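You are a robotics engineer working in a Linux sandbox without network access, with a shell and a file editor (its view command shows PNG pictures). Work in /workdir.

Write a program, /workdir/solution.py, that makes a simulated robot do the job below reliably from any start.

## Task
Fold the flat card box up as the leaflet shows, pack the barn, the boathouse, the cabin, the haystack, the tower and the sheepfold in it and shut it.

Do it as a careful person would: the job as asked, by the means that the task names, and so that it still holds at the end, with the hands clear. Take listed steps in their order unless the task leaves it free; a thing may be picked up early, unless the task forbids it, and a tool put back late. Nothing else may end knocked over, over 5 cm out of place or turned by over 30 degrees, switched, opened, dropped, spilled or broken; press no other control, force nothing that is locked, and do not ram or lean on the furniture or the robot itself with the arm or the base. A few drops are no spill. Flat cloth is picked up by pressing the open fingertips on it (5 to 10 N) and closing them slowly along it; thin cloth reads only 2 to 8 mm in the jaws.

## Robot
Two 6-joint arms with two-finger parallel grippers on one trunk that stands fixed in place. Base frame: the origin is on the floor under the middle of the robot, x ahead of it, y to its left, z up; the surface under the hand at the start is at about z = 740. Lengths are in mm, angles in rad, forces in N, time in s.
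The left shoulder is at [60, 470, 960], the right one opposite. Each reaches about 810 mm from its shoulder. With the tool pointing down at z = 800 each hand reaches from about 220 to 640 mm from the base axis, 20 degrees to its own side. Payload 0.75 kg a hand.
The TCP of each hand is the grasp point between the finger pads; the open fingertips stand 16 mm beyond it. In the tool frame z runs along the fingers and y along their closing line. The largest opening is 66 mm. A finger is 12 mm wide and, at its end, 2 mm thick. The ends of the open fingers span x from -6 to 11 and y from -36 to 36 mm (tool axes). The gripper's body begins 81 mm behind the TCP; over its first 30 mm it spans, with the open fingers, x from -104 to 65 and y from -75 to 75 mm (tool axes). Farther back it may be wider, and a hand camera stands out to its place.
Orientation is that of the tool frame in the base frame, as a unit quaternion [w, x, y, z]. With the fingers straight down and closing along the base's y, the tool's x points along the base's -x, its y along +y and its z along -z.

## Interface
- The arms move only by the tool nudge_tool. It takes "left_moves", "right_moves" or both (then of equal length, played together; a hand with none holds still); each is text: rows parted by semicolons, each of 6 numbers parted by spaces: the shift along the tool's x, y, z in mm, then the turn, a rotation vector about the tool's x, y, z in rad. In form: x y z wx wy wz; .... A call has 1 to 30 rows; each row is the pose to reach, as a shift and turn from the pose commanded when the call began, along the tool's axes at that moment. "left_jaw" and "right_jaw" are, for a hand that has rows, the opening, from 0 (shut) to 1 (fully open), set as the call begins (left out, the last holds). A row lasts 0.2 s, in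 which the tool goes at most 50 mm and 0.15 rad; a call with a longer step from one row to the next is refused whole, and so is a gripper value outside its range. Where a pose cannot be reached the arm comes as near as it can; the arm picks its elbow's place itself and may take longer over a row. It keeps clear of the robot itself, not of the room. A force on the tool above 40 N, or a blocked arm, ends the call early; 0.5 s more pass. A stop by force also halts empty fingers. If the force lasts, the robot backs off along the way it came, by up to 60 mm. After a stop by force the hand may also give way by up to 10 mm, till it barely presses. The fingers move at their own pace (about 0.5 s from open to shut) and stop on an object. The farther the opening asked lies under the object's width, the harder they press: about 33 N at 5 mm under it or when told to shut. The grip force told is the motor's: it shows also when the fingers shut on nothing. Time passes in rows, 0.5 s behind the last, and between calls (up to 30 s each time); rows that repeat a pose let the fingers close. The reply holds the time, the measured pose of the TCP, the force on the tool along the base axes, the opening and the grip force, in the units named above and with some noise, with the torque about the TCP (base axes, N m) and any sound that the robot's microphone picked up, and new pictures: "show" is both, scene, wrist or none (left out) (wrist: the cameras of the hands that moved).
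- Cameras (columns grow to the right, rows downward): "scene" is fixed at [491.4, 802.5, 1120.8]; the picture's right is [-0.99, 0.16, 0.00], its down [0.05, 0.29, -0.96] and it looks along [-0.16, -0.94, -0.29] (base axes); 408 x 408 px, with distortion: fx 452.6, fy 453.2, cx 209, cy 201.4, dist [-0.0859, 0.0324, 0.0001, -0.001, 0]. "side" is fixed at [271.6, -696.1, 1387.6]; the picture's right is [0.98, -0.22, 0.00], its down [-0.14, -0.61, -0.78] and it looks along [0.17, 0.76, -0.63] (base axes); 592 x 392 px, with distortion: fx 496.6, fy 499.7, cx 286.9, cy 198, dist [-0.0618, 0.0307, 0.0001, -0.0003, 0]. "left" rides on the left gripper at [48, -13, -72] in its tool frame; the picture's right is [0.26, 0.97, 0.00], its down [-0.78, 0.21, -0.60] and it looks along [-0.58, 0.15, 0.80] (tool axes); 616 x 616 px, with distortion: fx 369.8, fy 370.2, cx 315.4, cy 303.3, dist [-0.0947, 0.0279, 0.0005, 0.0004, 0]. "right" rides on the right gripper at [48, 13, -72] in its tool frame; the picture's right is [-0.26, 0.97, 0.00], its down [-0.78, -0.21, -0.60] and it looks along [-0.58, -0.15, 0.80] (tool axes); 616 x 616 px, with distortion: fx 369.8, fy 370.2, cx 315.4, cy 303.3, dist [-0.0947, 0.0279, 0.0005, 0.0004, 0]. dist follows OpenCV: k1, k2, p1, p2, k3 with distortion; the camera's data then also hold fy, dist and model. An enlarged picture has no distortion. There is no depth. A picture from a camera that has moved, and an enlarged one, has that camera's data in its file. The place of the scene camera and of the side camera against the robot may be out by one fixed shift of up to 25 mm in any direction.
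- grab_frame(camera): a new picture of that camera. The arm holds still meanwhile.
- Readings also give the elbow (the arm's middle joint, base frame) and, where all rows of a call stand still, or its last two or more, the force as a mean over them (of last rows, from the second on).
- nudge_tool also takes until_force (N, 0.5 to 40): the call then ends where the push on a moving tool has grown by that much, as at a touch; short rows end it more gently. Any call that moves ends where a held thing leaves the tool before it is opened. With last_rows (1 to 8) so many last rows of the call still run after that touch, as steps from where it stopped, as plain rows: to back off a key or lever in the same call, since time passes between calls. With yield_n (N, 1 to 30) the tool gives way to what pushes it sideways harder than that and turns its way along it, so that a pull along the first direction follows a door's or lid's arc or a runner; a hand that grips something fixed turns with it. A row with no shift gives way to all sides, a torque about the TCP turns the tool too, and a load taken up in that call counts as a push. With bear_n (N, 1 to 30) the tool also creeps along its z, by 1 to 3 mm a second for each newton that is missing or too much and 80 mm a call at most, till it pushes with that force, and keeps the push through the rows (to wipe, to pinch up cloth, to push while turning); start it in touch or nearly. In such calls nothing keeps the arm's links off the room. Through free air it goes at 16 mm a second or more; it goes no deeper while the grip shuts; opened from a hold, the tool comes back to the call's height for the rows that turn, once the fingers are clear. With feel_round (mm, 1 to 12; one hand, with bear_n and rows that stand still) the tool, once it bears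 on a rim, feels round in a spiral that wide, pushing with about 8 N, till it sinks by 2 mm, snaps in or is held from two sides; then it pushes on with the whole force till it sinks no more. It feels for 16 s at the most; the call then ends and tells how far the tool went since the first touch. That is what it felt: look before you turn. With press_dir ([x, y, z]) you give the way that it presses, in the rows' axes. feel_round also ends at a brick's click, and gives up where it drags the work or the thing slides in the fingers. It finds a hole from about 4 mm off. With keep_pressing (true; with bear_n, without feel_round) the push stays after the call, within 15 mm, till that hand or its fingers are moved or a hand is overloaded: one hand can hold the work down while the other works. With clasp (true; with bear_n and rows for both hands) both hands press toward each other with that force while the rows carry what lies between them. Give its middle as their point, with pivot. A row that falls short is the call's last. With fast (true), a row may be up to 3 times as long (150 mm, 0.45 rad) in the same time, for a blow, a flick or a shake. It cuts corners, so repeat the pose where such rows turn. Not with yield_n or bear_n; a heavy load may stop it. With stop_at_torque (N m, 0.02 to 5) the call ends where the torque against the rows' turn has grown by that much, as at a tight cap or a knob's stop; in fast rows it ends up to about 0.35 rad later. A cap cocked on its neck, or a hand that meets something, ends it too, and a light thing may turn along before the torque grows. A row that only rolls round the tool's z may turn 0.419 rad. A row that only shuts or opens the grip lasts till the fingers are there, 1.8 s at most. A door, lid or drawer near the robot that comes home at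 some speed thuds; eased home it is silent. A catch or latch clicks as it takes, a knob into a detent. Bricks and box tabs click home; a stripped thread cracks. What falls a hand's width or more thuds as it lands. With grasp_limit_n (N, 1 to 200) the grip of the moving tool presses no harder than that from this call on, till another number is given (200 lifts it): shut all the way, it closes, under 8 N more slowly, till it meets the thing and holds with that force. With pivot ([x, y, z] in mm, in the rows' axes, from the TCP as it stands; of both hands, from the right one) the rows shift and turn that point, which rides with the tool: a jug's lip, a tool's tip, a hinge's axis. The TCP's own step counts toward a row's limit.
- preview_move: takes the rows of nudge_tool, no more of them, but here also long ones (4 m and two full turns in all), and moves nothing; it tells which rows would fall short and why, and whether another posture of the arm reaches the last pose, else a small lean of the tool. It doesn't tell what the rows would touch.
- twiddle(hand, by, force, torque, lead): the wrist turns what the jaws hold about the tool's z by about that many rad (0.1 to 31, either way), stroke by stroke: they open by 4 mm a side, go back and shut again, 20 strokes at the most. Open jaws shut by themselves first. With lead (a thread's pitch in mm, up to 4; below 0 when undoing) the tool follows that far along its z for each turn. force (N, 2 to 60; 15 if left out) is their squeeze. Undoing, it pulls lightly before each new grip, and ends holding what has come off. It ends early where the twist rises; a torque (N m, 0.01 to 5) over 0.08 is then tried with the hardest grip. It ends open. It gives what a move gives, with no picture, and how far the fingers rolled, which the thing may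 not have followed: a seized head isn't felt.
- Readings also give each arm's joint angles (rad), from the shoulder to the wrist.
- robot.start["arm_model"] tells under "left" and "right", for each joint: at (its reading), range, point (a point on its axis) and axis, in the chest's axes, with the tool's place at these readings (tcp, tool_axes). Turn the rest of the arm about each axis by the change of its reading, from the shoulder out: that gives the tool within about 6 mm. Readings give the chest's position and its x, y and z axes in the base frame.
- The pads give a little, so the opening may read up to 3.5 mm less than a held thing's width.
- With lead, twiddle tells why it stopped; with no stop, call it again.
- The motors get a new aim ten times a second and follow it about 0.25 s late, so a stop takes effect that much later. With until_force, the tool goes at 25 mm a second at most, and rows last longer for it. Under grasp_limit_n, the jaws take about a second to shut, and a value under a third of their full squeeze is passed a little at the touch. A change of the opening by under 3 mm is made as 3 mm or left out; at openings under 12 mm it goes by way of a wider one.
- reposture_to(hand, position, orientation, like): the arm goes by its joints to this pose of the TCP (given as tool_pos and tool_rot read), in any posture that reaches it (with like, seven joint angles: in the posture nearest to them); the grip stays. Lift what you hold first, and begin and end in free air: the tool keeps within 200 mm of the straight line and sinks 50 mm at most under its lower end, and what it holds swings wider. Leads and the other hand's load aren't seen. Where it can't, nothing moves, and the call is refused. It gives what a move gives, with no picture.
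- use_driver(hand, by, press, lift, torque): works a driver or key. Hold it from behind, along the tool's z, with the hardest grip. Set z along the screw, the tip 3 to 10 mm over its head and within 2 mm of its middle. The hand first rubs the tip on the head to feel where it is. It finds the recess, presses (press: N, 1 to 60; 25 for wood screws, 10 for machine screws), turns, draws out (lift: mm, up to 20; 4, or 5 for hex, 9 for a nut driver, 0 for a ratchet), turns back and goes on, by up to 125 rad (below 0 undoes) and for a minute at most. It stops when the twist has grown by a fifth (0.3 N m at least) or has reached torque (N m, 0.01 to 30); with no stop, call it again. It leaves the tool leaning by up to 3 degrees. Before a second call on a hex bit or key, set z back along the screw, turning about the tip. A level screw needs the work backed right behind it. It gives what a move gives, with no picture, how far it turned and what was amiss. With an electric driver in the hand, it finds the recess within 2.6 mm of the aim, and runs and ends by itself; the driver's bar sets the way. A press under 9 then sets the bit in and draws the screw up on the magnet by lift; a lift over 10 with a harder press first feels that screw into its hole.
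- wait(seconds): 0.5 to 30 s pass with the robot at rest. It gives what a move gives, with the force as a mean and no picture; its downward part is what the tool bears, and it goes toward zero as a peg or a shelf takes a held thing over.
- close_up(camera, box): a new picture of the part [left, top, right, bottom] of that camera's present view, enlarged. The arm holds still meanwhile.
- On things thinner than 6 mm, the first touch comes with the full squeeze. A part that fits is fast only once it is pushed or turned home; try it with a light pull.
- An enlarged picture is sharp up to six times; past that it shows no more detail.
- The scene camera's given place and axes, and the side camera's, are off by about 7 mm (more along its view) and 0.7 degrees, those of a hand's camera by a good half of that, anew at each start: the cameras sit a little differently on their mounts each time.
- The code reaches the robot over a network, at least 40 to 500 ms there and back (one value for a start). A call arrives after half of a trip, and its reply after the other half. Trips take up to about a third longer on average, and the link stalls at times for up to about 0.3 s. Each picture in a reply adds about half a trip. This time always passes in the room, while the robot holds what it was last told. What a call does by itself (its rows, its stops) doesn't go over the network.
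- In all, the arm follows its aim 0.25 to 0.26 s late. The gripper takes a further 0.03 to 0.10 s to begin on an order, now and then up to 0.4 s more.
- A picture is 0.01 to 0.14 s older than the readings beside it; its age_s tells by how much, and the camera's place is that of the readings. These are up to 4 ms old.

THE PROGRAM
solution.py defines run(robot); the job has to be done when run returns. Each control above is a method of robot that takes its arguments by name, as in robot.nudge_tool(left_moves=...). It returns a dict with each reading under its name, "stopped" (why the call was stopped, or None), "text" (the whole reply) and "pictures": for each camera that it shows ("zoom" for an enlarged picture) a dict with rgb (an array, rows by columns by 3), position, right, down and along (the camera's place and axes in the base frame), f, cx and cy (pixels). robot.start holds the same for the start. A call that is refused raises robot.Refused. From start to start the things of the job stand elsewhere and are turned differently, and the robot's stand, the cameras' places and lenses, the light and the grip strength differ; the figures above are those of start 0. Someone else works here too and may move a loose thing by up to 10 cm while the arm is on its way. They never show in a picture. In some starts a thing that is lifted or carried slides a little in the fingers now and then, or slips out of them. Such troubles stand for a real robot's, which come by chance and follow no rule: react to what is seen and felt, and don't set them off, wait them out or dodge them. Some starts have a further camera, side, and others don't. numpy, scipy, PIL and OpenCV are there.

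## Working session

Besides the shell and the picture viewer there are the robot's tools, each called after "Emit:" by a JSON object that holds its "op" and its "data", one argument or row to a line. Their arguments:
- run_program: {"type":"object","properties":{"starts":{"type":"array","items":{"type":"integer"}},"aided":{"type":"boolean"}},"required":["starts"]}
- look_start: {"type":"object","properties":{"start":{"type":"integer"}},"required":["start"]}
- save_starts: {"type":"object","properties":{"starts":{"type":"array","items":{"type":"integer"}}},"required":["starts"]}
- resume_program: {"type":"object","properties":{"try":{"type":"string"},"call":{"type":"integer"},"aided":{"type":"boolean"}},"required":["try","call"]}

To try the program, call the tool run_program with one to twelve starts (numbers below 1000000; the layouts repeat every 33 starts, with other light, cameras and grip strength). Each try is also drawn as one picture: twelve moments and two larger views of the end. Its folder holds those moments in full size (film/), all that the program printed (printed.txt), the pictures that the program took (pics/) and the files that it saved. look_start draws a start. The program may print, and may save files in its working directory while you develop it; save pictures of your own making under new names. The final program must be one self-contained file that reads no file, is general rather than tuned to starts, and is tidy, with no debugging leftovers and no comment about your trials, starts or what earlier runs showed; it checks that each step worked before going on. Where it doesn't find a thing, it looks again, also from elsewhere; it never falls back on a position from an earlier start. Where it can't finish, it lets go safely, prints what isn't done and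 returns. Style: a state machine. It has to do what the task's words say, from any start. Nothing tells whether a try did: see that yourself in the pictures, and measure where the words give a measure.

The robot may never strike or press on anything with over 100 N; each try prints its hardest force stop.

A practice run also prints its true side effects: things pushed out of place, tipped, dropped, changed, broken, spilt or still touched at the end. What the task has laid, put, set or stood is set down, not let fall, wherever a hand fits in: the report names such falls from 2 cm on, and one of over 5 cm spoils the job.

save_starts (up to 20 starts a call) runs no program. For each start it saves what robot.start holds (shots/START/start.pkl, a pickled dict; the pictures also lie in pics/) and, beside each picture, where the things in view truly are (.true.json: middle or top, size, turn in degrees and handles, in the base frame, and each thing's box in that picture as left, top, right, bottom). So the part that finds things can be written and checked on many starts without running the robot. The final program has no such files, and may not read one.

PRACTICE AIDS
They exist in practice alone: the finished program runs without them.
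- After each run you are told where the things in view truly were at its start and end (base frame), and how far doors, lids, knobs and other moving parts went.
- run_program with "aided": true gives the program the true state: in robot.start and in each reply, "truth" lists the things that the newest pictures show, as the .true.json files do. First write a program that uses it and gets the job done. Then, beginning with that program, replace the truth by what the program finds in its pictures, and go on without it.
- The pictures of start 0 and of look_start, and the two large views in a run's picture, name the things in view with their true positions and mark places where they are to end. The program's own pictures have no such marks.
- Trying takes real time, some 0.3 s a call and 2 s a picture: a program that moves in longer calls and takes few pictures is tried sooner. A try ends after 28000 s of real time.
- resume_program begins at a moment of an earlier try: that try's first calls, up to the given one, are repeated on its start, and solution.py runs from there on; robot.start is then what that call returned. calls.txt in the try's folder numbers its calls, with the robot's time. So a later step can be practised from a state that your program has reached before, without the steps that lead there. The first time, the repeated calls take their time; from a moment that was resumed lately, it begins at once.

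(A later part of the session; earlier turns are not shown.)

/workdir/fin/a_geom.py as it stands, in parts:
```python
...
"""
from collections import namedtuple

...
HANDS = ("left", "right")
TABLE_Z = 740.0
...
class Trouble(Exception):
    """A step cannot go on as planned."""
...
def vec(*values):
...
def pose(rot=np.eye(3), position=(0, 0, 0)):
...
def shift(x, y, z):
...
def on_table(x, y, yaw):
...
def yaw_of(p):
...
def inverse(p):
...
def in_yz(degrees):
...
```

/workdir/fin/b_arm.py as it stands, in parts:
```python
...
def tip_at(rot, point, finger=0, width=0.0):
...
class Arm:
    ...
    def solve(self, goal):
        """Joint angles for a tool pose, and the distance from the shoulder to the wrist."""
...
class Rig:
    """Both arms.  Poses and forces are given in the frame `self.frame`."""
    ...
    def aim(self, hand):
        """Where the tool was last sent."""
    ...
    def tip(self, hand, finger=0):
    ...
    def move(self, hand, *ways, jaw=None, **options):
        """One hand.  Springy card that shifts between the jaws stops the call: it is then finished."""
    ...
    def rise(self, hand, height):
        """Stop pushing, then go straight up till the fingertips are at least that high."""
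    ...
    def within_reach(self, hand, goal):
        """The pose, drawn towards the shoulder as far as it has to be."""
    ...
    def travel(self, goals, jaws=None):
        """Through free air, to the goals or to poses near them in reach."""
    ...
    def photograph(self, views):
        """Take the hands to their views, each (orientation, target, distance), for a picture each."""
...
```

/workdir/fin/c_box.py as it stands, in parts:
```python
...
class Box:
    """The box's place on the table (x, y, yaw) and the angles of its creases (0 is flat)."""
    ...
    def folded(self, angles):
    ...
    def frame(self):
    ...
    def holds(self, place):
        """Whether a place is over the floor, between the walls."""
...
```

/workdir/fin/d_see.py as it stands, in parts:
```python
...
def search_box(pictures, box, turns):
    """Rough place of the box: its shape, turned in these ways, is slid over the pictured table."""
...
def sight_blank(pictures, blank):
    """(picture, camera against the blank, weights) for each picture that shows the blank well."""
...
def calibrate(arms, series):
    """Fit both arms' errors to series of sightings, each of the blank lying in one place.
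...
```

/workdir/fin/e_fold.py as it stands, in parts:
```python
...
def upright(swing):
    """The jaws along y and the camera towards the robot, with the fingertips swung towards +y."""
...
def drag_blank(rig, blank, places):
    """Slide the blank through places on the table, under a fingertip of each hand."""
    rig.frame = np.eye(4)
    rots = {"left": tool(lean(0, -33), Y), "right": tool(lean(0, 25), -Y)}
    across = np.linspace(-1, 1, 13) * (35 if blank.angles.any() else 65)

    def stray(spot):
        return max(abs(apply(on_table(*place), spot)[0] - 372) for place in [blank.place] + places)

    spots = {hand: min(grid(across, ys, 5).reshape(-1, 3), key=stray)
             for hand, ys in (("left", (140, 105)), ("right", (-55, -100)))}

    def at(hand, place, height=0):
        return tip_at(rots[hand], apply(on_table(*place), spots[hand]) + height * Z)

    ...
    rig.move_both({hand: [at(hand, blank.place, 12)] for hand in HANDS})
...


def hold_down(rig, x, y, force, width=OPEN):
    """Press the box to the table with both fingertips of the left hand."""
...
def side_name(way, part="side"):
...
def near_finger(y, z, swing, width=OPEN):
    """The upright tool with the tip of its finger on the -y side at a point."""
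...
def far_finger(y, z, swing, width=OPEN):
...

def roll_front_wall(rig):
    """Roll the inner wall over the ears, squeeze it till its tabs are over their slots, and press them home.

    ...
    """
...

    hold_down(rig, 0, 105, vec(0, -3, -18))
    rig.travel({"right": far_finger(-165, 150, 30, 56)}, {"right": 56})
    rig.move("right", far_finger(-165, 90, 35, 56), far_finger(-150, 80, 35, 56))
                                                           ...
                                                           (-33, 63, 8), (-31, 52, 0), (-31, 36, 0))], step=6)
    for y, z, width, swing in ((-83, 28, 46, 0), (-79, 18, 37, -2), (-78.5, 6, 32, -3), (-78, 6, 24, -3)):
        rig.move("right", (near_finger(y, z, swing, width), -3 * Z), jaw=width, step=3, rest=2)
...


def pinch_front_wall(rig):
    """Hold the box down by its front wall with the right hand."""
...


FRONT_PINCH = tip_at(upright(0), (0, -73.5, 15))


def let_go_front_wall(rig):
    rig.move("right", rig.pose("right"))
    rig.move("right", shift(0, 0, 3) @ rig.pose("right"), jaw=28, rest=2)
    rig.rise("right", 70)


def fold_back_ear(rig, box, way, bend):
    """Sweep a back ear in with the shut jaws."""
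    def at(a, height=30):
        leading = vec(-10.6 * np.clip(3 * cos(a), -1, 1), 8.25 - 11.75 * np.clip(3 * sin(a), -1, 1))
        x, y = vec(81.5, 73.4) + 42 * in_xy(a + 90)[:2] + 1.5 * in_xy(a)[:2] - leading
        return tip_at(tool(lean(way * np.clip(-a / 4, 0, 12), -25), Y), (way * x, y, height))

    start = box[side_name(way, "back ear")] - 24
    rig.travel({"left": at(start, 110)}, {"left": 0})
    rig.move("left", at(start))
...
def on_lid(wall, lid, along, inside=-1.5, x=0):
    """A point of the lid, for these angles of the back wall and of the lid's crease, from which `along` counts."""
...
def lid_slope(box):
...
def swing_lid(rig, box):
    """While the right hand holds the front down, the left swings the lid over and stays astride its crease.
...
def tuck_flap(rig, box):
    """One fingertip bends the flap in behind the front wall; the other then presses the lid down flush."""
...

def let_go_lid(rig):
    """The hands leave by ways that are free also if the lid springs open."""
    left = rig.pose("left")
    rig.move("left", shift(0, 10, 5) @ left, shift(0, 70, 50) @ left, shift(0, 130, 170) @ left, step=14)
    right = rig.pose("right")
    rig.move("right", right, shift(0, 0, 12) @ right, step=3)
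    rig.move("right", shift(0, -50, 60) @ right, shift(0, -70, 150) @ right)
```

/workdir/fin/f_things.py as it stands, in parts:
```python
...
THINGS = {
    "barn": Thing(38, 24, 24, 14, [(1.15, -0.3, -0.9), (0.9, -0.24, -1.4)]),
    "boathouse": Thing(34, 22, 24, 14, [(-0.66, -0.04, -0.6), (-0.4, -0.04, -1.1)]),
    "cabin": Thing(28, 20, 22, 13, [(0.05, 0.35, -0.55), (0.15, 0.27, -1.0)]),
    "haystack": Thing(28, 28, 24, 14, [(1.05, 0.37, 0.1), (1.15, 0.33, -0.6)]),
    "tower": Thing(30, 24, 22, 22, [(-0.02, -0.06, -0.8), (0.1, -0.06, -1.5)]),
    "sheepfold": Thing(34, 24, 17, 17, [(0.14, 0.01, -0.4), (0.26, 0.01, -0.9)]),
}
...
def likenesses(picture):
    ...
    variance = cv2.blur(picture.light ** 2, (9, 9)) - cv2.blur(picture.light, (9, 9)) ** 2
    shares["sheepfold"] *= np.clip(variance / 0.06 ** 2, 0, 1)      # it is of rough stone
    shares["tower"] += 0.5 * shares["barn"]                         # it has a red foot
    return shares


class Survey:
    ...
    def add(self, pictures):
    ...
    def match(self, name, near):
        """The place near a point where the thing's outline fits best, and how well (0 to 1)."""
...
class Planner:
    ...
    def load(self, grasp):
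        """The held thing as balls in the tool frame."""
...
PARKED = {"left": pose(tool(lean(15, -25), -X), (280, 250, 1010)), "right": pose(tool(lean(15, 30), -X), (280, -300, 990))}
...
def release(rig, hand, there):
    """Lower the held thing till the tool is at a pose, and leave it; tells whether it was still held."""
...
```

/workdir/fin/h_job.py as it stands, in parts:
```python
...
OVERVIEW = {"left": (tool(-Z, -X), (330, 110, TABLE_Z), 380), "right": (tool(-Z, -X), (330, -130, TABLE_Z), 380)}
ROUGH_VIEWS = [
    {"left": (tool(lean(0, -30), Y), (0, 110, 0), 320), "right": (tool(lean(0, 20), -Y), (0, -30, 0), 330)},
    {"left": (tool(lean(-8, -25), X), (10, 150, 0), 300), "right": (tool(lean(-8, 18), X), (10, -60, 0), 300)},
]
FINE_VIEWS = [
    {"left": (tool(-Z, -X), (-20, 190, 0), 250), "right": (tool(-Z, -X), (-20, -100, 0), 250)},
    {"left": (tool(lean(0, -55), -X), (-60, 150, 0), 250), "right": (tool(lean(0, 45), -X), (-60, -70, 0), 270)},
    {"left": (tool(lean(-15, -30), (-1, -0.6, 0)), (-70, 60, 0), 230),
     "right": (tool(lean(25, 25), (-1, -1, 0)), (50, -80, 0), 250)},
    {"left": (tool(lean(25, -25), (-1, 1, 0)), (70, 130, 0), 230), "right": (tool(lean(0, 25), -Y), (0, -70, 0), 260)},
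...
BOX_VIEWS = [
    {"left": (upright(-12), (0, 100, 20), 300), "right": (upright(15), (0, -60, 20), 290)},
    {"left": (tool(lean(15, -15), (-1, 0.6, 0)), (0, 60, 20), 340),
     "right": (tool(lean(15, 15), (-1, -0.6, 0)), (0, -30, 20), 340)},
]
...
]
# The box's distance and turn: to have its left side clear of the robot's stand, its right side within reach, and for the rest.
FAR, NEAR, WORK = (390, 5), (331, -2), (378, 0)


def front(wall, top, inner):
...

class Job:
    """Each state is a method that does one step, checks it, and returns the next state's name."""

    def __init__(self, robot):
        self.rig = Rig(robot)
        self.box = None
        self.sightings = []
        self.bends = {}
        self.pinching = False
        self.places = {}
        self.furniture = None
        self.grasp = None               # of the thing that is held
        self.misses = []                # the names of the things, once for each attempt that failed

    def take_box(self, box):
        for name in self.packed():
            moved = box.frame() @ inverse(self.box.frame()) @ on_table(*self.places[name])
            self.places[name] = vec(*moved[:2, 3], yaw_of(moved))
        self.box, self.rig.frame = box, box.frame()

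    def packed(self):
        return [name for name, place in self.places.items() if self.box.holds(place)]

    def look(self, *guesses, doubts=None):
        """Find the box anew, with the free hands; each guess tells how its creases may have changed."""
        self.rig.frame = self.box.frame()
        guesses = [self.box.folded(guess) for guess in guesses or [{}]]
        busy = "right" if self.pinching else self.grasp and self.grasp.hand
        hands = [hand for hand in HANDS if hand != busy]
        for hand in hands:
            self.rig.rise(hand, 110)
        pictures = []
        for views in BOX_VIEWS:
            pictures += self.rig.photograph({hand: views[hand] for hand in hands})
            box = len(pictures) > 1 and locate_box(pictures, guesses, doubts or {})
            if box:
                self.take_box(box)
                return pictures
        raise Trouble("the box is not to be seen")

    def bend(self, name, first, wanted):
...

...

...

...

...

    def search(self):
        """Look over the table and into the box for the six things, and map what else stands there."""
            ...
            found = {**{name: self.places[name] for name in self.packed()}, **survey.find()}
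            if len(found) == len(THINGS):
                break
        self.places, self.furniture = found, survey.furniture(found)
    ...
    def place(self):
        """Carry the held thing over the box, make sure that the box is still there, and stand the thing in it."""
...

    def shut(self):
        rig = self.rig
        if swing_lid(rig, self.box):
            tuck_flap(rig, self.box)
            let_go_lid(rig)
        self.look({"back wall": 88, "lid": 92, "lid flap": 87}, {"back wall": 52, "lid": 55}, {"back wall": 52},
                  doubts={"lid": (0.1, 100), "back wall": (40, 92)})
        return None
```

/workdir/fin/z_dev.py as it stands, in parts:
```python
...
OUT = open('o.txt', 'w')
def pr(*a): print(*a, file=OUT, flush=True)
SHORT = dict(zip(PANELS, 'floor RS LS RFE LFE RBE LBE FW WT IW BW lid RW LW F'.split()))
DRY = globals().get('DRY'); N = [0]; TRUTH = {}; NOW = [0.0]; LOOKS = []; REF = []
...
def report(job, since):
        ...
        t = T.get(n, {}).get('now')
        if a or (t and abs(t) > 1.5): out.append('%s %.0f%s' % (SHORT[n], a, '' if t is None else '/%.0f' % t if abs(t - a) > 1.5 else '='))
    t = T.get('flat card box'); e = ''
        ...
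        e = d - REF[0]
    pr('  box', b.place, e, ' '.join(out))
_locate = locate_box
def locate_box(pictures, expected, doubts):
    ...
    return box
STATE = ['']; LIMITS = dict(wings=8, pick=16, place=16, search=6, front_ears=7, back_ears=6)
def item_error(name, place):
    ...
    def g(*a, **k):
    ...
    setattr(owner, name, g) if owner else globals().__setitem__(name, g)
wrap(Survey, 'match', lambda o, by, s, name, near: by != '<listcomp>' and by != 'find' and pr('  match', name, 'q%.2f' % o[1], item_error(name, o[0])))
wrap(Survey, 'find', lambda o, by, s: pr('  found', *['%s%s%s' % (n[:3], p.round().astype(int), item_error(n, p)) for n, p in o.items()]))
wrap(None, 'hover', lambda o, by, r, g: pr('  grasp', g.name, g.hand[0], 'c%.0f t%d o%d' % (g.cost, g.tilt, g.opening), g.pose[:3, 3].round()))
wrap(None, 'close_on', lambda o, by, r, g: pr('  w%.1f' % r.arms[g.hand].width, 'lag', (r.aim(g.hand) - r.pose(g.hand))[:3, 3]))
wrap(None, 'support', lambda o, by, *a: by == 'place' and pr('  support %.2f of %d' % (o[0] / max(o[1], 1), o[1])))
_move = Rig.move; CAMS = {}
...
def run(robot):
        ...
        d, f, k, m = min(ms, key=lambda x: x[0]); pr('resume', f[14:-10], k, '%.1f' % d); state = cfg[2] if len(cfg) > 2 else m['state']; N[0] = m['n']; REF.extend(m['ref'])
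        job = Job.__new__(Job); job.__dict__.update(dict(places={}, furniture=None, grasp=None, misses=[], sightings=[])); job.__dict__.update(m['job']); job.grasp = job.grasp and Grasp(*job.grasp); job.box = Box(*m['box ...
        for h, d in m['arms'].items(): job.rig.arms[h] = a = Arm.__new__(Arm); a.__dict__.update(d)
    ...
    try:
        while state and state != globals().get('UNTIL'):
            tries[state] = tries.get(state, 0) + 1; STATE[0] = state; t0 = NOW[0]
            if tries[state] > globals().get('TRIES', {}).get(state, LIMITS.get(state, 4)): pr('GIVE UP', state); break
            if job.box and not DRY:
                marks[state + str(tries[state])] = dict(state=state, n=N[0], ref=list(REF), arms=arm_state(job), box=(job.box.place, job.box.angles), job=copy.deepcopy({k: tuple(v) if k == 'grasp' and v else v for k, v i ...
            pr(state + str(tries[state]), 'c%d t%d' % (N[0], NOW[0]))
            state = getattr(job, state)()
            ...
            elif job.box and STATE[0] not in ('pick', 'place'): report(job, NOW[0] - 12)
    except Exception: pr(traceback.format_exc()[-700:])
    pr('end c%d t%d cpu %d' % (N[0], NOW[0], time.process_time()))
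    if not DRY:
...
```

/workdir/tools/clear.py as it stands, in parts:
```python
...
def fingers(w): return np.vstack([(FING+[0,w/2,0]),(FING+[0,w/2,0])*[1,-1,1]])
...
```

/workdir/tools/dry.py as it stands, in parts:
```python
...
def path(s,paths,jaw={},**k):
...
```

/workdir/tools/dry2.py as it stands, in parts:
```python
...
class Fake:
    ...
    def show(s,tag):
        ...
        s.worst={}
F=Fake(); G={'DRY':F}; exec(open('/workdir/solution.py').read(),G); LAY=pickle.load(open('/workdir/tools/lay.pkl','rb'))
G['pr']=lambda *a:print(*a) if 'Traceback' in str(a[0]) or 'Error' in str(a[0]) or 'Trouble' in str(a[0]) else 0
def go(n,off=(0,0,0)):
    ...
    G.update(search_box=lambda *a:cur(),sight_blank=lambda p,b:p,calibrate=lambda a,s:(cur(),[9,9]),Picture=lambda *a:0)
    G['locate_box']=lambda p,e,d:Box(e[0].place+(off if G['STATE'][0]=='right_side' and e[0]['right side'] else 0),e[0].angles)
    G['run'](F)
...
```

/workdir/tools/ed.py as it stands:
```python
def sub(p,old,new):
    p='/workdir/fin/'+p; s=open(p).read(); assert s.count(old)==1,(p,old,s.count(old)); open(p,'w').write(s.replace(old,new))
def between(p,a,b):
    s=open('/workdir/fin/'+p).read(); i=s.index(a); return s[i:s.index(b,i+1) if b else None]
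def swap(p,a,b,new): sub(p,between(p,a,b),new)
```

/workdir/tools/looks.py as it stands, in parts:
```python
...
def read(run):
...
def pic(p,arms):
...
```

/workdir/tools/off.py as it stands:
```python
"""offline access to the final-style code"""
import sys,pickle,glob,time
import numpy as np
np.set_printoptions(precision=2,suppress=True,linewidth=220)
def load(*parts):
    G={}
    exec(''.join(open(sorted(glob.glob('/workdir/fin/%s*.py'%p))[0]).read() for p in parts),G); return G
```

```bash
cd /workdir && cat runs/067*/o.txt | cut -c1-200
```

```text
resume 063_start17 pack1 0.4
search1 c302 t0
  found bar[ 565 -107   90][ 0 -2 -1] z12 boa[559 -26 168][ 1 -2 -1] z12 hay[582 133   0][ 3 -3 -1] z12 tow[ 623 -184   96][-1 -3 -3] z11 cab[498  92  66][ 2 -3  1] z11 she[ 628 -338  150][-5 -3 -2] z
  box [380.6 -69.8   0.7] [-0.2  0.6 -0.4] RS 90= LS 91= RFE 83/90 LFE 86/90 RBE 88 LBE 91/93 FW 90= WT 95/93 IW 85= BW 41= lid 1= RW 90= LW 90= F 59=
pick1 c314 t800
  grasp sheepfold r c0 t8 o40 [ 625. -336.  759.]
  match sheepfold q0.29 [-3 -2 22] z8
search2 c319 t819
  found bar[ 565 -107   90][ 0 -2 -1] z12 hay[581 133   0][ 2 -3 -1] z12 boa[559 -26 168][ 1 -2 -1] z12 tow[ 622 -184   96][-2 -3 -3] z11 cab[498  92  66][ 2 -3  1] z11 she[ 627 -338  144][-6 -3 -8] z
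  box [380.6 -69.8   0.8] [-0.2  0.6 -0.3] RS 90= LS 91= RFE 83/90 LFE 85/90 RBE 88 LBE 90/93 FW 91= WT 95/93 IW 84/86 BW 40= lid 2/0 RW 90= LW 91= F 59=
pick2 c331 t847
  grasp haystack l c2 t-16 o44 [581. 133. 760.]
  match haystack q0.80 [ 4 -4 -1] z12
  w26.9 lag [0.2 4.4 0.7]
place1 c338 t873
  support 0.91 of 687
  match haystack q0.80 [0 2 0] z15
pick3 c350 t896
  grasp barn r c3 t16 o54 [ 560. -107.  759.]
  match barn q0.87 [-1 -2 -1] z12
  w37.1 lag [-2.5 -0.8  2.1]
place2 c357 t915
  support 0.90 of 650
  match barn q0.81 [ 0  2 -2] z15
pick4 c369 t939
  grasp tower r c3 t16 o46 [ 617. -185.  759.]
  match tower q0.80 [-1 -3 -3] z11
  w29.2 lag [-2.   0.4  2. ]
place3 c376 t958
  support 0.82 of 614
  match tower q0.63 [ 1  1 13] z14
pick5 c388 t983
  grasp boathouse r c9 t32 o50 [557. -33. 758.]
  match boathouse q0.86 [ 1  0 -1] z12
  w33.3 lag [ 0.5 -0.2  1.7]
place4 c395 t1000
  support 0.89 of 531
  match boathouse q0.72 [0 2 2] z15
pick6 c407 t1021
  grasp cabin l c11 t40 o36 [501. 100. 757.]
  match cabin q0.86 [ 0 -3  1] z11
  w19.4 lag [-0.6  5.3  0.6]
place5 c414 t1036
  support 0.93 of 722
  match cabin q0.74 [ 1  1 -2] z14
pick7 c426 t1060
  grasp sheepfold r c0 t8 o40 [ 624. -336.  759.]
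  match sheepfold q0.31 [-2 -3 16] z8
search3 c431 t1072
  found bar[379 -91  60][ 0  1 -2] z15 hay[376 -36   0][1 1 0] z15 boa[336 -43  66][0 1 2] z15 cab[421 -85 108][ 1  1 -2] z14 tow[420 -42 120][0 0 7] z14 she[ 627 -339  144][-6 -4 -8] z8
  box [380.3 -69.8   0.8] [-0.4  0.6 -0.3] RS 90= LS 91= RFE 82/90 LFE 86/90 RBE 88 LBE 90/93 FW 90= WT 95/93 IW 86= BW 41= lid 1= RW 90= LW 91= F 59=
pick8 c443 t1099
  grasp sheepfold r c0 t8 o40 [ 624. -337.  759.]
  match sheepfold q0.29 [-2 -3 16] z8
search4 c448 t1115
  found bar[379 -91  60][ 0  1 -2] z15 hay[376 -36   0][1 1 0] z15 cab[421 -85 108][ 1  1 -2] z14 boa[336 -43  66][0 1 2] z15 tow[420 -42 120][0 0 7] z14 she[ 628 -339  144][-5 -4 -8] z8
  box [380.5 -70.    0.9] [-0.3  0.4 -0.2] RS 91= LS 91= RFE 83/90 LFE 86/90 RBE 88 LBE 91/93 FW 90= WT 94= IW 86= BW 41= lid 1= RW 90= LW 91= F 59=
pick9 c460 t1142
  grasp sheepfold r c0 t8 o40 [ 625. -337.  759.]
  match sheepfold q0.29 [-2 -3 16] z8
search5 c465 t1159
  found bar[379 -92  60][ 0  0 -2] z15 hay[376 -36   0][1 1 0] z15 cab[422 -85 108][ 2  1 -2] z14 boa[336 -43  66][0 1 2] z15 tow[421 -42 120][1 0 7] z14 she[ 628 -339  144][-5 -4 -8] z8
  box [380.8 -70.    0.8] [-0.   0.4 -0.3] RS 91= LS 91= RFE 84/90 LFE 86/90 RBE 88 LBE 90/93 FW 90= WT 95/93 IW 85= BW 41= lid 1= RW 90= LW 90= F 59=
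pick10 c477 t1186
  grasp sheepfold r c0 t8 o40 [ 625. -337.  759.]
  match sheepfold q0.30 [-2 -2 16] z8
search6 c482 t1203
  found bar[379 -91  60][ 0  1 -2] z15 hay[376 -36   0][1 1 0] z15 cab[422 -85 108][ 2  1 -2] z14 boa[336 -43  66][0 1 2] z15 tow[420 -42 120][0 0 7] z14 she[ 628 -338  150][-5 -3 -2] z8
  box [380.6 -69.9   0.7] [-0.2  0.5 -0.4] RS 91= LS 91= RFE 84/90 LFE 83/90 RBE 88 LBE 91/93 FW 90= WT 94= IW 86= BW 41= lid 1= RW 90= LW 91= F 59=
pick11 c494 t1230
  grasp sheepfold r c0 t8 o40 [ 625. -336.  759.]
  match sheepfold q0.28 [-6 -2 88] z8
GIVE UP search
end c499 t1247 cpu 81
```

```bash
cd /workdir && ls runs/067*/pics | grep png | sed -n 1,18p | tr '\n' ' '; cat > tools/near.py <<'E'
"""near.py run pic... : picture crops with likeness of a thing"""
import sys,json; sys.path.insert(0,'/workdir/tools')
import looks as K, cv2, numpy as np
G=K.G; run=sys.argv[1]; D,arms=K.read(run); out=[]
for n in sys.argv[3:]:
    f='/workdir/runs/%s/pics/%s'%(run,n); d=json.load(open(f+'.json')); d['rgb']=cv2.imread(f+'.png')[...,::-1].copy()
    p=G['Picture'](d,arms[n.split('_')[1]]); L=G['likenesses'](p)
    out.append(np.hstack([d['rgb'][:330,120:500,::-1]]+[np.dstack([L[k][:330,120:500]*255]*3).astype(np.uint8) for k in sys.argv[2].split(',')]))
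cv2.imwrite('/workdir/v/a.png',np.vstack(out))
E
grep -n "show" runs/067*/calls.txt | sed -n 28,40p | cut -c1-80
```

```text
350_left.png 350_right.png 354_left.png 354_right.png 356_left.png 356_right.png 358_left.png 358_right.png 360_left.png 360_right.png 363_left.png 363_right.png 368_right.png 372_left.png 372_right.png 374_left.png 374_right.png 376_left.png 
```

```bash
cd /workdir && python3 tools/near.py 067_start17 sheepfold,tower,table 368_right 356_right && echo ok
```

```text
ok
```

View /workdir/v/a.png

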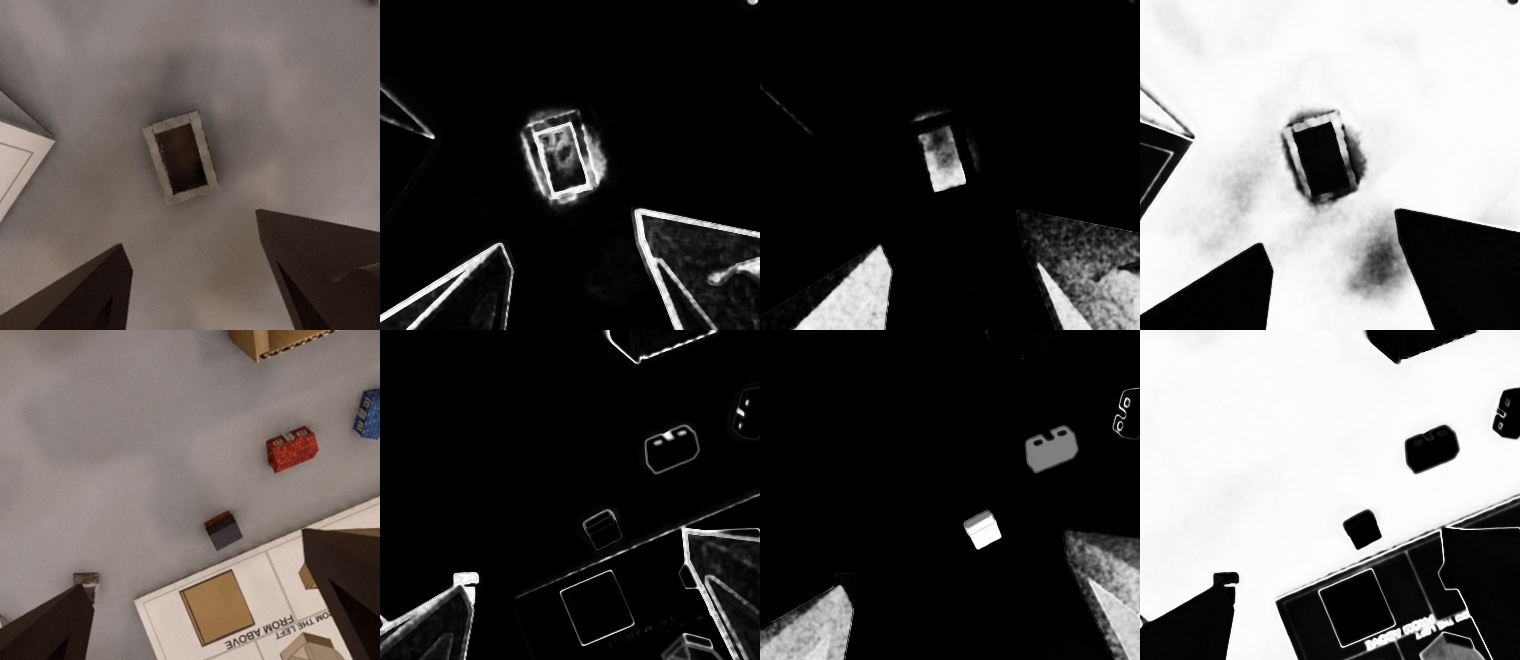

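```bash
cd /workdir && cat tools/evi.py; cat > /tmp/t.py <<'E'
import sys,json; sys.path.insert(0,'/workdir/tools')
import looks as K, cv2, numpy as np
G=K.G; D,arms=K.read('067_start17'); np.set_printoptions(precision=2,suppress=True)
def load(run,n):
    f='/workdir/runs/%s/pics/%s'%(run,n); d=json.load(open(f+'.json')); d['rgb']=cv2.imread(f+'.png')[...,::-1].copy(); a=arms[n.split('_')[1]]
    a.joints=a.solve(G['camera_pose'](d)@G['inverse'](a.given_mount))[0]; return G['Picture'](d,a)
p=load('067_start17','368_right')
grey = (np.abs(p.warm) < 0.06) & (np.abs(p.green) < 0.03) & (p.clear > 0); lv=np.percentile(p.light[grey],40)
for nm,(x,y) in dict(rim=(152,140),rim2=(203,150),rim3=(190,198),hollow=(175,140),hollow2=(185,175),shadow=(220,165),table=(100,100)).items():
    s=np.s_[y-2:y+3,x+118:x+123]; print(nm,np.array([p.warm[s].mean(),p.green[s].mean(),p.light[s].mean()-lv]))
box=K.Box(*D['looks'][0]['box']); print(G['Survey'](box).add([p]).match('sheepfold',np.array([628,-338.])))
E
python3 /tmp/t.py
```

```text
import sys,time; sys.path.insert(0,'/workdir/tools')
from idata import *
G=K.G; np.set_printoptions(precision=0,suppress=True,linewidth=200)
def ev(tag,P,box,T):
    t0=time.process_time(); S=G['Survey'](box).add(P); out=[]
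    for n in NAMES:
        F=[S.match(n,s) for s in S.spots(n)]; t=T.get(n)
        ok=[f for f in F if f[0] is not None and t is not None and np.linalg.norm((f[0]-t)[:2])<12]; bad=[f for f in F if f[0] is not None and not any(f is o for o in ok)]
        s=n[:3]+' '
        if ok: p,q=max(ok,key=lambda f:f[1]); s+='%.2f %.0fmm %+.0f'%(q,np.linalg.norm((p-t)[:2]),((p-t)[2]+90)%180-90 if n!='haystack' else 0)
        else: s+='--' if t is not None else '??'
        if bad:
            p,q=max(bad,key=lambda f:f[1]); who=[m[:3] for m in T if np.linalg.norm((p-T[m])[:2])<18]
            if q>0.2: s+=' !%.2f%s'%(q,who[0] if who else p[:2])
        out.append(s)
    print(tag,' | '.join(out),'%.0fs'%(time.process_time()-t0))
if __name__=='__main__':
    for run,P,box,T in sets(sys.argv[1].split(',')):
        for k in (4,8): ev(run[-2:]+' %d'%k,P[:k],box,T)
    if len(sys.argv)>2:
        for run,P,box,T in sets(sys.argv[2].split(','),False,30): ev(run[-2:]+' L',P,box,T)
rim [ 0.09  0.01 -0.14]
rim2 [ 0.08  0.02 -0.1 ]
rim3 [ 0.11  0.01 -0.3 ]
hollow [ 0.37 -0.03 -1.06]
hollow2 [ 0.35 -0.05 -1.51]
shadow [ 0.07  0.01 -0.5 ]
table [-0.01 -0.01 -0.02]
(array([ 631., -337.,  168.]), 0.28840509057044983)
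```

```bash
cd /workdir && python3 tools/evi.py '063_*' '056_*' | cut -d'|' -f5,6 > /tmp/old.txt; cd tools && python3 - <<'E'
from ed import *
sub('f_things.py',"[(0.14, 0.01, -0.4), (0.26, 0.01, -0.9)]","[(0.14, 0.01, -0.4), (0.26, 0.01, -0.9), (0.36, -0.04, -1.4)]")
swap('f_things.py','''    shares["sheepfold"] *= np.clip''','    return shares','''    rough = shares["sheepfold"] * np.clip(variance / 0.06 ** 2, 0, 1) * picture.clear      # stone, in part as grey as the table
    filled = cv2.morphologyEx(rough, cv2.MORPH_CLOSE, cv2.getStructuringElement(cv2.MORPH_ELLIPSE, (19, 19)))
    shares["sheepfold"] = filled * (shares["sheepfold"] + shares["table"])
    shares["tower"] += 0.5 * shares["barn"]                                                # it has a red foot
''')
E
cd ..; python3 /tmp/t.py | tail -1; python3 tools/evi.py '063_*' '056_*' | cut -d'|' -f5,6 | paste /tmp/old.txt -
```

```text
(array([ 631., -336.,  156.]), 0.6334638595581055)
 tow 0.67 2mm +3 !0.26bar | she 0.39 7mm +4 !0.39[ 475. -456.] 5s	 tow 0.64 2mm +3 !0.26bar | she 0.46 6mm +4 !0.35[ 475. -455.] 5s
 tow 0.69 3mm -3 !0.28bar | she 0.51 5mm -2 !0.32[ 475. -457.] 10s	 tow 0.65 3mm -3 !0.27bar | she 0.64 6mm -2 !0.31[ 474. -448.] 9s
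 tow 0.66 2mm -9 !0.27bar | she 0.56 1mm -1 !0.28[ 480. -398.] 6s	 tow 0.62 2mm -9 !0.26bar | she 0.65 2mm +5 !0.32[ 480. -410.] 6s
 tow 0.68 2mm -3 !0.29bar | she 0.58 1mm -1 !0.27[ 479. -399.] 11s	 tow 0.64 2mm -3 !0.28bar | she 0.68 1mm +5 !0.29[ 480. -368.] 11s
 tow 0.71 1mm +0 !0.25bar | she 0.54 2mm +3 !0.34[385. 269.] 5s	 tow 0.66 1mm +0 !0.25bar | she 0.63 2mm +3 !0.40[379. 269.] 5s
 tow 0.72 1mm +0 !0.28bar | she 0.59 1mm -3 !0.34[385. 269.] 11s	 tow 0.68 1mm +0 !0.28bar | she 0.67 2mm -3 !0.40[379. 269.] 10s
 tow 0.53 2mm -17 !0.28bar | she -- 3s	 tow 0.48 2mm -17 !0.28bar | she -- !0.21[ 839. -242.] 2s
 tow 0.59 3mm -4 !0.26bar | she 0.49 3mm -3 !0.22[686.  97.] 2s	 tow 0.56 3mm -4 !0.25bar | she 0.48 3mm +9 !0.24[688.  96.] 2s
 tow 0.48 1mm -3 !0.21bar | she 0.52 3mm +1 !0.27[825. 294.] 3s	 tow 0.44 1mm -3 !0.21bar | she 0.60 3mm +1 3s
 tow 0.52 1mm -5 !0.29bar | she 0.46 3mm -1 !0.25[830. 232.] 3s	 tow 0.48 1mm -5 !0.27bar | she 0.60 2mm +5 !0.23[ 255. -145.] 3s
 tow 0.52 1mm -10 !0.23bar | she 0.53 5mm -5 3s	 tow 0.45 2mm -10 !0.23bar | she 0.61 5mm +1 3s
```

```bash
cd /workdir/tools && python3 - <<'E'
from ed import *
sub('f_things.py',"(0.36, -0.04, -1.4)","(0.42, -0.04, -1.3)")
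p='e_fold.py'
sub(p,'''    across = np.linspace(-1, 1, 13) * (35 if blank.angles.any() else 65)
''','''    across = np.linspace(-1, 1, 13) * (35 if blank.angles.any() else 65)
    behind_ears = max(blank["left front ear"], blank["right front ear"]) > 0
''')
sub(p,'''("right", (-55, -100)))}''','''("right", [-15] if behind_ears else (-55, -100)))}''')
sub(p,"def roll_front_wall(rig):","def roll_front_wall(rig, box):")
swap(p,'''    rig.travel({"right": far_finger(-165, 150, 30, 56)}''','''    for y, z, width, swing in ((-83''','''    if box["inner wall"] < 25:
        rig.travel({"right": far_finger(-165, 150, 30, 56)}, {"right": 56})
        rig.move("right", far_finger(-165, 90, 35, 56), far_finger(-150, 80, 35, 56))
        rig.move("right", *[far_finger(*step, 56) for step in ((-115, 84, 35), (-80, 92, 35), (-55, 89, 32), (-39, 75, 20),
                                                               (-33, 63, 8), (-31, 52, 0), (-31, 36, 0))], step=6)
    else:
        wall = min(box["front wall"], 90)
        rig.travel({"right": shift(0, -20, 100) @ outside(wall, 12)}, {"right": 56})
        rig.move("right", shift(0, -10, 30) @ outside(wall, 12), outside(wall, 12))
        rig.move("right", *map(outside, np.linspace(wall, 90, 8)), step=6)
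''')
sub(p,'''    hold_down(rig, 0, 105, vec(0, -3, -18))
''','''    def outside(wall, off=4):
        """For a wall whose creases are all bent already: one finger behind it, the other over the inner wall."""
        _, y, z = vec(0, -76.5, 1.5) + 40 * in_yz(180 - wall) + off * in_yz(270 - wall)
        return near_finger(y, z, 90 - wall, 56)

    hold_down(rig, 0, 105, vec(0, -3, -18))
''')
swap(p,"def pinch_front_wall(rig):","def let_go_front_wall",'''FRONT_PINCH = tip_at(upright(0), (0, -73.5, 15))


def pinch_front_wall(rig):
    """Hold the box down by its front wall with the right hand."""
    rig.travel({"right": shift(0, 0, 110) @ FRONT_PINCH}, {"right": 30})
    rig.move("right", FRONT_PINCH)
    rig.move("right", FRONT_PINCH, jaw=0, rest=2)
    rig.move("right", (FRONT_PINCH, -15 * Z))


def slide_box(rig, box, place):
    """Lead the pinched box to a place."""
    there = inverse(box.frame()) @ on_table(*place) @ FRONT_PINCH
    rig.move("right", (rig.aim("right"), -3 * Z), (there, -3 * Z), (there, -15 * Z), step=8, swing=0.05)


''')
swap(p,"def let_go_lid(rig):",None,'''def let_go_lid(rig):
    """The hands leave by ways that are free also if the lid springs open."""
    left = rig.pose("left")
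    rig.move("left", shift(0, 10, 5) @ left, shift(0, 70, 50) @ left, shift(0, 130, 170) @ left, step=14)
    right = rig.pose("right")
    rig.move("right", right, shift(0, 0, 12) @ right, step=3)
    rig.move("right", shift(0, -50, 60) @ right, shift(0, -70, 150) @ right)


def shut_lid(rig, box):
    if swing_lid(rig, box):
        tuck_flap(rig, box)
        let_go_lid(rig)


def press_lid(rig, box):
    """Press home a lid whose flap is already behind the front wall."""
    def at(height):
        return tip_at(upright(0), (0, -40, height))

    top = on_lid(box["back wall"], box["lid"], 118)[2]
    rig.travel({"right": at(150)}, {"right": 0})
    rig.move("right", at(top + 10))
    rig.move("right", (at(top), -2 * Z), (at(52.2), -4 * Z), (at(52.2), -10 * Z), step=3, rest=3)
    rig.move("right", at(65), step=3)
''')
p='h_job.py'
swap(p,"class Job:","    def search(self):",'''class Job:
    """Each state is a method that returns the next state's name.

    A folding state moves on only once the pictures show its step done; till then it tries it and looks again.
    """

    def __init__(self, robot):
        self.rig = Rig(robot)
        self.box = None
        self.sightings = []
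        self.guesses, self.doubts = [{}], {}    # how the creases may have changed since the last look
        self.bends = {}
        self.pinching = False
        self.places = {}                        # of the things found
        self.furniture = None
        self.grasp = None                       # of the thing that is held
        self.misses = []                        # a thing's name for each attempt at it that failed
        self.interrupted = None

    def take_box(self, box):
        for name in self.packed():
            moved = box.frame() @ inverse(self.box.frame()) @ on_table(*self.places[name])
            self.places[name] = vec(*moved[:2, 3], yaw_of(moved))
        self.box, self.rig.frame = box, box.frame()

    def packed(self):
        return [name for name, place in self.places.items() if self.box.holds(place)]

    def look(self):
        """Find the box anew with the free hands, and return their pictures."""
        self.rig.frame = self.box.frame()
        busy = "right" if self.pinching else self.grasp and self.grasp.hand
        hands = [hand for hand in HANDS if hand != busy]
        for hand in hands:
            self.rig.rise(hand, 110)
        pictures = []
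        for views in BOX_VIEWS:
            pictures += self.rig.photograph({hand: views[hand] for hand in hands})
            box = len(pictures) > 1 and locate_box(pictures, [self.box.folded(g) for g in self.guesses], self.doubts)
            if box:
                self.take_box(box)
                self.guesses, self.doubts = [{}], {}
                return pictures
        raise Trouble("the box is not to be seen")

    def fold(self, action, *arguments, guesses, doubts):
        """Do a fold and look what came of it; doubts gives the creases that may be anywhere in a range."""
        self.guesses, self.doubts = guesses, doubts
        action(self.rig, self.box, *arguments)
        self.look()

    def bend(self, name, first, wanted):
        """How far to bend a crease: at a further attempt, further by what it sprang back too much."""
        self.bends[name] = first if name not in self.bends or self.box[name] < wanted - 25 else min(
            self.bends[name] + (wanted - self.box[name]) / 0.6, first + 15)
        return self.bends[name]

    def station(self, x, yaw):
        return vec(x, np.clip(self.box.place[1], -68, -40), yaw)

    def move_to(self, station, leeway=(10, 15, 5)):
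        """Bring the box to a station unless it is there."""
        for _ in range(3):
            goal = self.station(*station)
            if np.all(np.abs(self.box.place - goal) < leeway):
                return
            if self.box["front wall"] > 80:
                self.pinch()
                slide_box(self.rig, self.box, goal)
            else:
                drag_blank(self.rig, self.box, [goal])
            self.take_box(Box(goal, self.box.angles))
            self.look()
        raise Trouble("the box does not get to its place")

    def pinch(self):
        if not self.pinching:
            pinch_front_wall(self.rig)
            self.pinching = True

    def hold_at_work(self):
        self.move_to(WORK, DRIFT)
        self.pinch()

    def unpinch(self):
        if self.pinching:
            let_go_front_wall(self.rig)
            self.pinching = False

    def let_go(self):
        """Put a held thing back, open the jaws, and take the hands up, first along their fingers."""
        rig, grasp = self.rig, self.grasp
        rig.frame = np.eye(4)
        if grasp:
            rig.rise(grasp.hand, TABLE_Z + 200)
            rig.travel({**PARKED, grasp.hand: shift(0, 0, 200) @ grasp.pose})
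            self.grasp = None
            release(rig, grasp.hand, grasp.pose)
        self.pinching = False
        for hand in HANDS[::-1]:
            here = rig.pose(hand)
            if rig.tip(hand)[2] < TABLE_Z + 200:
                rig.move(hand, here, jaw=rig.arms[hand].width + 14, rest=2, grasp_limit_n=200)
                rig.move(hand, rig.within_reach(hand, here @ shift(0, 0, -60)), step=10)
                rig.rise(hand, TABLE_Z + 200)

    def step(self, state):
        try:
            return getattr(self, state)()
        except Trouble as trouble:
            print(f"{state}: {trouble}")
            if state != "recover":
                self.interrupted = state
            return "recover"

    # The states.

    def recover(self):
        self.let_go()
        if not self.bends:
            return "survey"
        if self.interrupted in ("search", "pick", "place"):
            return "search"
        self.guesses = self.guesses + [{}]
        self.look()
        return self.interrupted

    def survey(self):
        """Find the flat blank, and learn from it roughly how the arms' readings are off."""
        rig = self.rig
        rig.frame = np.eye(4)
        pictures = rig.photograph(OVERVIEW)
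        blank = search_box(pictures, Box((350, 0, 0)), np.arange(-60, 61, 4))
        rig.frame = on_table(*blank.place[:2], 0)
        for views in ROUGH_VIEWS:
            pictures += rig.photograph(views)
        self.sightings = [sight_blank(pictures, blank)]
        if len(self.sightings[0]) < 4:
            return "survey"
        blank, agreeing = calibrate(list(rig.arms.values()), self.sightings)
        self.take_box(blank)
        return "lay_out" if min(agreeing) >= 2 else "survey"

    def lay_out(self):
        """Bring the blank square before the robot, keeping it back while it moves along the table."""
        x, y, _ = self.box.place
        goal = self.station(*FAR)
        back = [vec(min(x, goal[0] - 0.7 * (goal[1] - y)), *goal[1:])] if goal[1] - y > 60 else []
        drag_blank(self.rig, self.box, back + [goal])
        self.take_box(Box(goal))
        return "measure"

    def measure(self):
        """Learn the arms' errors well, from postures like those of the work."""
        pictures = [p for views in FINE_VIEWS for p in self.rig.photograph(views)]
        sightings = sight_blank(pictures, search_box(pictures[:2], self.box, np.arange(-40, 41, 4)))
        if len(sightings) < 10:
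            return "survey"
        self.sightings.append(sightings)
        blank, agreeing = calibrate(list(self.rig.arms.values()), self.sightings)
        if min(agreeing) < 5:
            return "survey"
        self.take_box(blank)
        return "sides"

    def sides(self):
        for way, station in ((-1, FAR), (1, NEAR)):
            name, ears = side_name(way), [side_name(way, end + " ear") for end in ("front", "back")]
            if self.box[name] < 87:
                self.move_to(station)
                self.fold(fold_side, way, self.bend(name, 156, 92), guesses=[{name: 92, **dict.fromkeys(ears, -40)}],
                          doubts={name: (0.1, 130), **dict.fromkeys(ears, (-60, 15))})
                return "sides"
        return "front_ears"

    def front_ears(self):
        for way in (1, -1):
            name = side_name(way, "front ear")
            if self.box[name] < 76:
                self.move_to(WORK)
                self.fold(fold_front_ear, way, self.bend(name, 150, 85), guesses=[{name: 85}], doubts={name: (-60, 130)})
                return "front_ears"
        return "front_wall"

    def front_wall(self):
        if self.box["front wall"] > 30:
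            return "roll_over"
        self.move_to(WORK, DRIFT)
        self.fold(raise_front_wall, guesses=[front(50, 30, 2), front(25, 15, 2), front(0.1, 0.1, 0.1)], doubts={})
        return "front_wall"

    def roll_over(self):
        if self.box["front wall"] > 80 and self.rig.clicks:
            return "back_ears"
        if self.box["front wall"] < 80:
            self.move_to(WORK, DRIFT)
        self.fold(roll_front_wall, guesses=[front(90, 92, 87), front(50, 57, 54), front(50, 30, 2)], doubts={})
        return "roll_over"

    def back_ears(self):
        for way in (1, -1):
            name = side_name(way, "back ear")
            if self.box[name] < 80:
                self.hold_at_work()
                self.fold(fold_back_ear, way, self.bend(name, 157, 90), guesses=[{name: 90}], doubts={name: (-60, 130)})
                return "back_ears"
        return "back_wall"

    def back_wall(self):
        if lid_slope(self.box) > 30:
            return "wings"
        self.hold_at_work()
        self.fold(raise_back_wall, guesses=[{"back wall": 42, "lid": 1}], doubts={"back wall": (0.1, 80)})
        return "back_wall"

    def wings(self):
        for way in (1, -1):
            name = side_name(way, "lid wing")
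            if self.box[name] < 89:
                self.hold_at_work()
                self.fold(fold_wing, way, 15, guesses=[{name: 96}], doubts={name: (0.1, 140)})
                return "wings"
        return "flap"

    def flap(self):
        if self.box["lid flap"] > 53:
            self.unpinch()
            return "shut" if len(self.packed()) == len(THINGS) else "search"
        self.hold_at_work()
        self.fold(fold_flap, self.bend("lid flap", 108, 60), guesses=[{"lid flap": 60}], doubts={"lid flap": (0.1, 100)})
        return "flap"

''')
sub(p,"            if len(found) == len(THINGS):\n                break","            if len(found) == len(THINGS) and not self.misses:\n                break")
sub(p,"# The box's distance and turn","# The box's distance and turn")
sub(p,"FAR, NEAR, WORK = (390, 5), (331, -2), (378, 0)\n","FAR, NEAR, WORK = (390, 5), (331, -2), (378, 0)\nDRIFT = (20, 28, 8)             # how far it may stray from the last of these\n")
swap(p,"    def shut(self):",None,'''    def shut(self):
        gape = 180 - self.box["back wall"] - self.box["lid"]
        if gape < 5:
            return "done"
        if gape > 15 and self.box["lid flap"] < 50:
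            return "flap"
        if gape > 15:
            self.move_to(WORK, DRIFT)
            self.unpinch()
        self.fold(shut_lid if gape > 15 else press_lid, doubts={"lid": (0.1, 100), "back wall": (40, 92)},
                  guesses=[{"back wall": 88, "lid": 92, "lid flap": 87}, {"back wall": 52, "lid": 55, "lid flap": 62}, {}])
        return "shut"


# How often each state may be entered, in the order of the job, and what it is for.
STATES = {
    "survey": (5, "finding the flat box"),
    "lay_out": (5, "laying it out"),
    "measure": (5, "measuring it"),
    "sides": (9, "raising the sides"),
    "front_ears": (8, "folding in the front ears"),
    "front_wall": (5, "raising the front wall"),
    "roll_over": (5, "locking the front wall"),
    "back_ears": (8, "folding in the back ears"),
    "back_wall": (5, "raising the back wall"),
    "wings": (10, "folding the lid's wings"),
    "flap": (8, "folding the lid's flap"),
    "search": (10, "finding the things"),
    "pick": (30, "picking them up"),
    "place": (20, "packing them"),
    "shut": (7, "shutting the lid"),
    "recover": (10, None),
}


def run(robot):
    job, state, entered = Job(robot), "survey", Counter()
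    while state != "done" and entered[state] < STATES[state][0]:
        entered[state] += 1
        state = job.step(state)
    if state == "done":
        print("The box is folded, packed and shut.")
        return
    try:
        job.let_go()
    except Trouble as trouble:
        print(f"letting go: {trouble}")
    remaining = list(STATES)[list(STATES).index(job.interrupted if state == "recover" else state):-1]
    print("Not done:", ", ".join(STATES[name][1] for name in remaining))
    print("Not packed:", ", ".join(name for name in THINGS if name not in job.packed()) or "nothing")
''')
sub('a_geom.py',"from collections import namedtuple","from collections import Counter, namedtuple")
p='z_dev.py'
sub(p,"while state and state != globals().get('UNTIL'):","while state != 'done' and state != globals().get('UNTIL'):")
sub(p,"LIMITS.get(state, 4)","STATES[state][0]")
sub(p,"; LIMITS = dict(wings=8, pick=16, place=16, search=6, front_ears=7, back_ears=6)","; print = lambda *a: pr('  !!', *a, *[x.lineno for x in traceback.extract_tb(sys.exc_info()[2])][1:4])")
sub(p,"dict(places={}, furniture=None,","dict(guesses=[{}], doubts={}, interrupted=None, places={}, furniture=None,")
sub(p,"clicks=0, arms={}","clicks=m.get('clicks', 0), arms={}")
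sub(p,"dict(state=state, n=N[0],","dict(state=state, clicks=job.rig.clicks, n=N[0],")
swap(p,"            pr(state + str(tries[state]), 'c%d","    except Exception:","""            n0 = N[0]; HEAD[:] = [state + str(tries[state]), 'c%d' % N[0]]
            state = job.step(state)
            if STATE[0] == 'measure': REF.clear()
            if DRY: DRY.show(STATE[0])
            elif job.box and N[0] > n0 and STATE[0] not in ('pick', 'place', 'lay_out'): report(job, NOW[0] - 12)
""")
sub(p,"def pr(*a): print(*a, file=OUT, flush=True)","HEAD = []; LAST = {}\ndef pr(*a):\n    OUT.write(('\\n' + ' '.join(HEAD) if HEAD else ' ;') + ' ' + ' '.join(map(str, a)).strip()); OUT.flush(); HEAD.clear()")
sub(p,"        if a or (t and abs(t) > 1.5): out.append","        if abs(a - LAST.get(n, 0)) > 4 or (t and abs(t - a) > 9): LAST[n] = a; out.append")
sub(p,"pr('  box', b.place, e, ' '.join(out))","pr('  box', b.place.round().astype(int), e if len(e) and np.abs(e).max() > 1.5 else '', ' '.join(out))")
sub(p,"pr('end c%d t%d cpu %d' % (N[0], NOW[0], time.process_time()))","HEAD[:] = ['end']; pr(state, 'c%d t%d cpu %d\\n' % (N[0], NOW[0], time.process_time()))")
sub(p,"pr('  match', name, 'q%.2f'","pr('q%.2f'")
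sub(p,"pr('  w%.1f' % r.arms[g.hand].width, 'lag', (r.aim(g.hand) - r.pose(g.hand))[:3, 3])","pr('  w%.0f' % r.arms[g.hand].width)")
sub(p,"pr('  support %.2f of %d' % (o[0] / max(o[1], 1), o[1]))","pr('s%.2f' % (o[0] / max(o[1], 1)))")
sub(p,"pr('  found', *['%s%s%s' % (n[:3], p.round().astype(int), item_error(n, p)) for n, p in o.items()])","pr('  found', *['%s%s' % (n[:3], item_error(n, p).split(' z')[0] or p.round()) for n, p in o.items()])")
sub(p,"g.pose[:3, 3].round())","g.pose[:2, 3].round().astype(int))")
E
cd ..; ./mk2.sh a_ b_ c_ d_ e_ f_ h_ z_; sed -i "s/G\['STATE'\]\[0\]=='right_side'/G['STATE'][0]=='sides'/; s/^F=Fake(); G={'DRY':F}/F=Fake(); G={'DRY':F,'UNTIL':'search'}/" tools/dry2.py; python3 tools/dry2.py 0 6 0 3 | cut -c1-150
```

```text
survey      t  11 -jump -13@406 hands 56@406 plate 116@406 q5 49@406 room 2@406 street 258@406 table 213@406
lay_out     t  28 -jump -8@850 hands 86@858 plate 47@852 q5 23@855 room 17@850 street 39@858 table 20@859
measure     t  69 -jump -11@406 hands 61@406 plate 50@406 q5 12@406 room 40@406 street 134@406 table 77@406
sides       t 129 -jump -11@406 hands 0@906 plate 9@902 q5 31@872 room 31@1644 street 272@406 table -22@1644
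sides       t 208 -jump -12@850 hands 1@1644 plate 41@873 q5 25@1644 room 27@899 street 259@850 table -7@1644
sides       t 208 
front_ears  t 272 -jump -11@868 hands 77@958 plate 88@852 q5 26@855 room 55@950 street 41@855 table 6@1644
front_ears  t 315 -jump -11@868 hands 14@956 plate 14@951 q5 29@1644 room 56@951 street 127@956 table 6@1644
front_ears  t 315 
front_wall  t 362 -jump -15@985 hands 10@995 plate 36@985 q5 25@993 room 67@984 street 78@989 table 1@1644
front_wall  t 362 
roll_over   t 417 -jump -11@868 hands 46@1026 plate 107@1644 q5 28@1644 room 81@1026 street 67@1017 table 7@1644
roll_over   t 417 
back_ears   t 452 -jump -9@1073 hands 17@1077 plate 127@1050 q5 38@1075 room 56@1074 table 64@1074
back_ears   t 481 -jump -9@406 hands 12@1075 plate 17@1074 q5 23@1075 room 101@1077 table 66@1074
back_ears   t 481 
back_wall   t 512 -jump -10@406 hands 43@1109 plate 129@1105 q5 44@1104 room 90@1105 table 35@1104
back_wall   t 512 
wings       t 559 -jump -11@1142 hands 90@1142 plate 161@1130 q5 45@1142 room 94@1142 table 40@1138
wings       t 605 -jump -17@1138 hands 90@1142 plate 47@1138 q5 31@1138 room 96@1137 table 71@1138
wings       t 605 
flap        t 630 -jump -8@1158 hands 82@1158 plate 143@1158 q5 45@1158 room 65@1158 table 102@1158
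flap        t 635 -jump -6@1062 hands 131@1062 plate 121@1061 q5 54@1060 room 87@1061 table 62@1061
```

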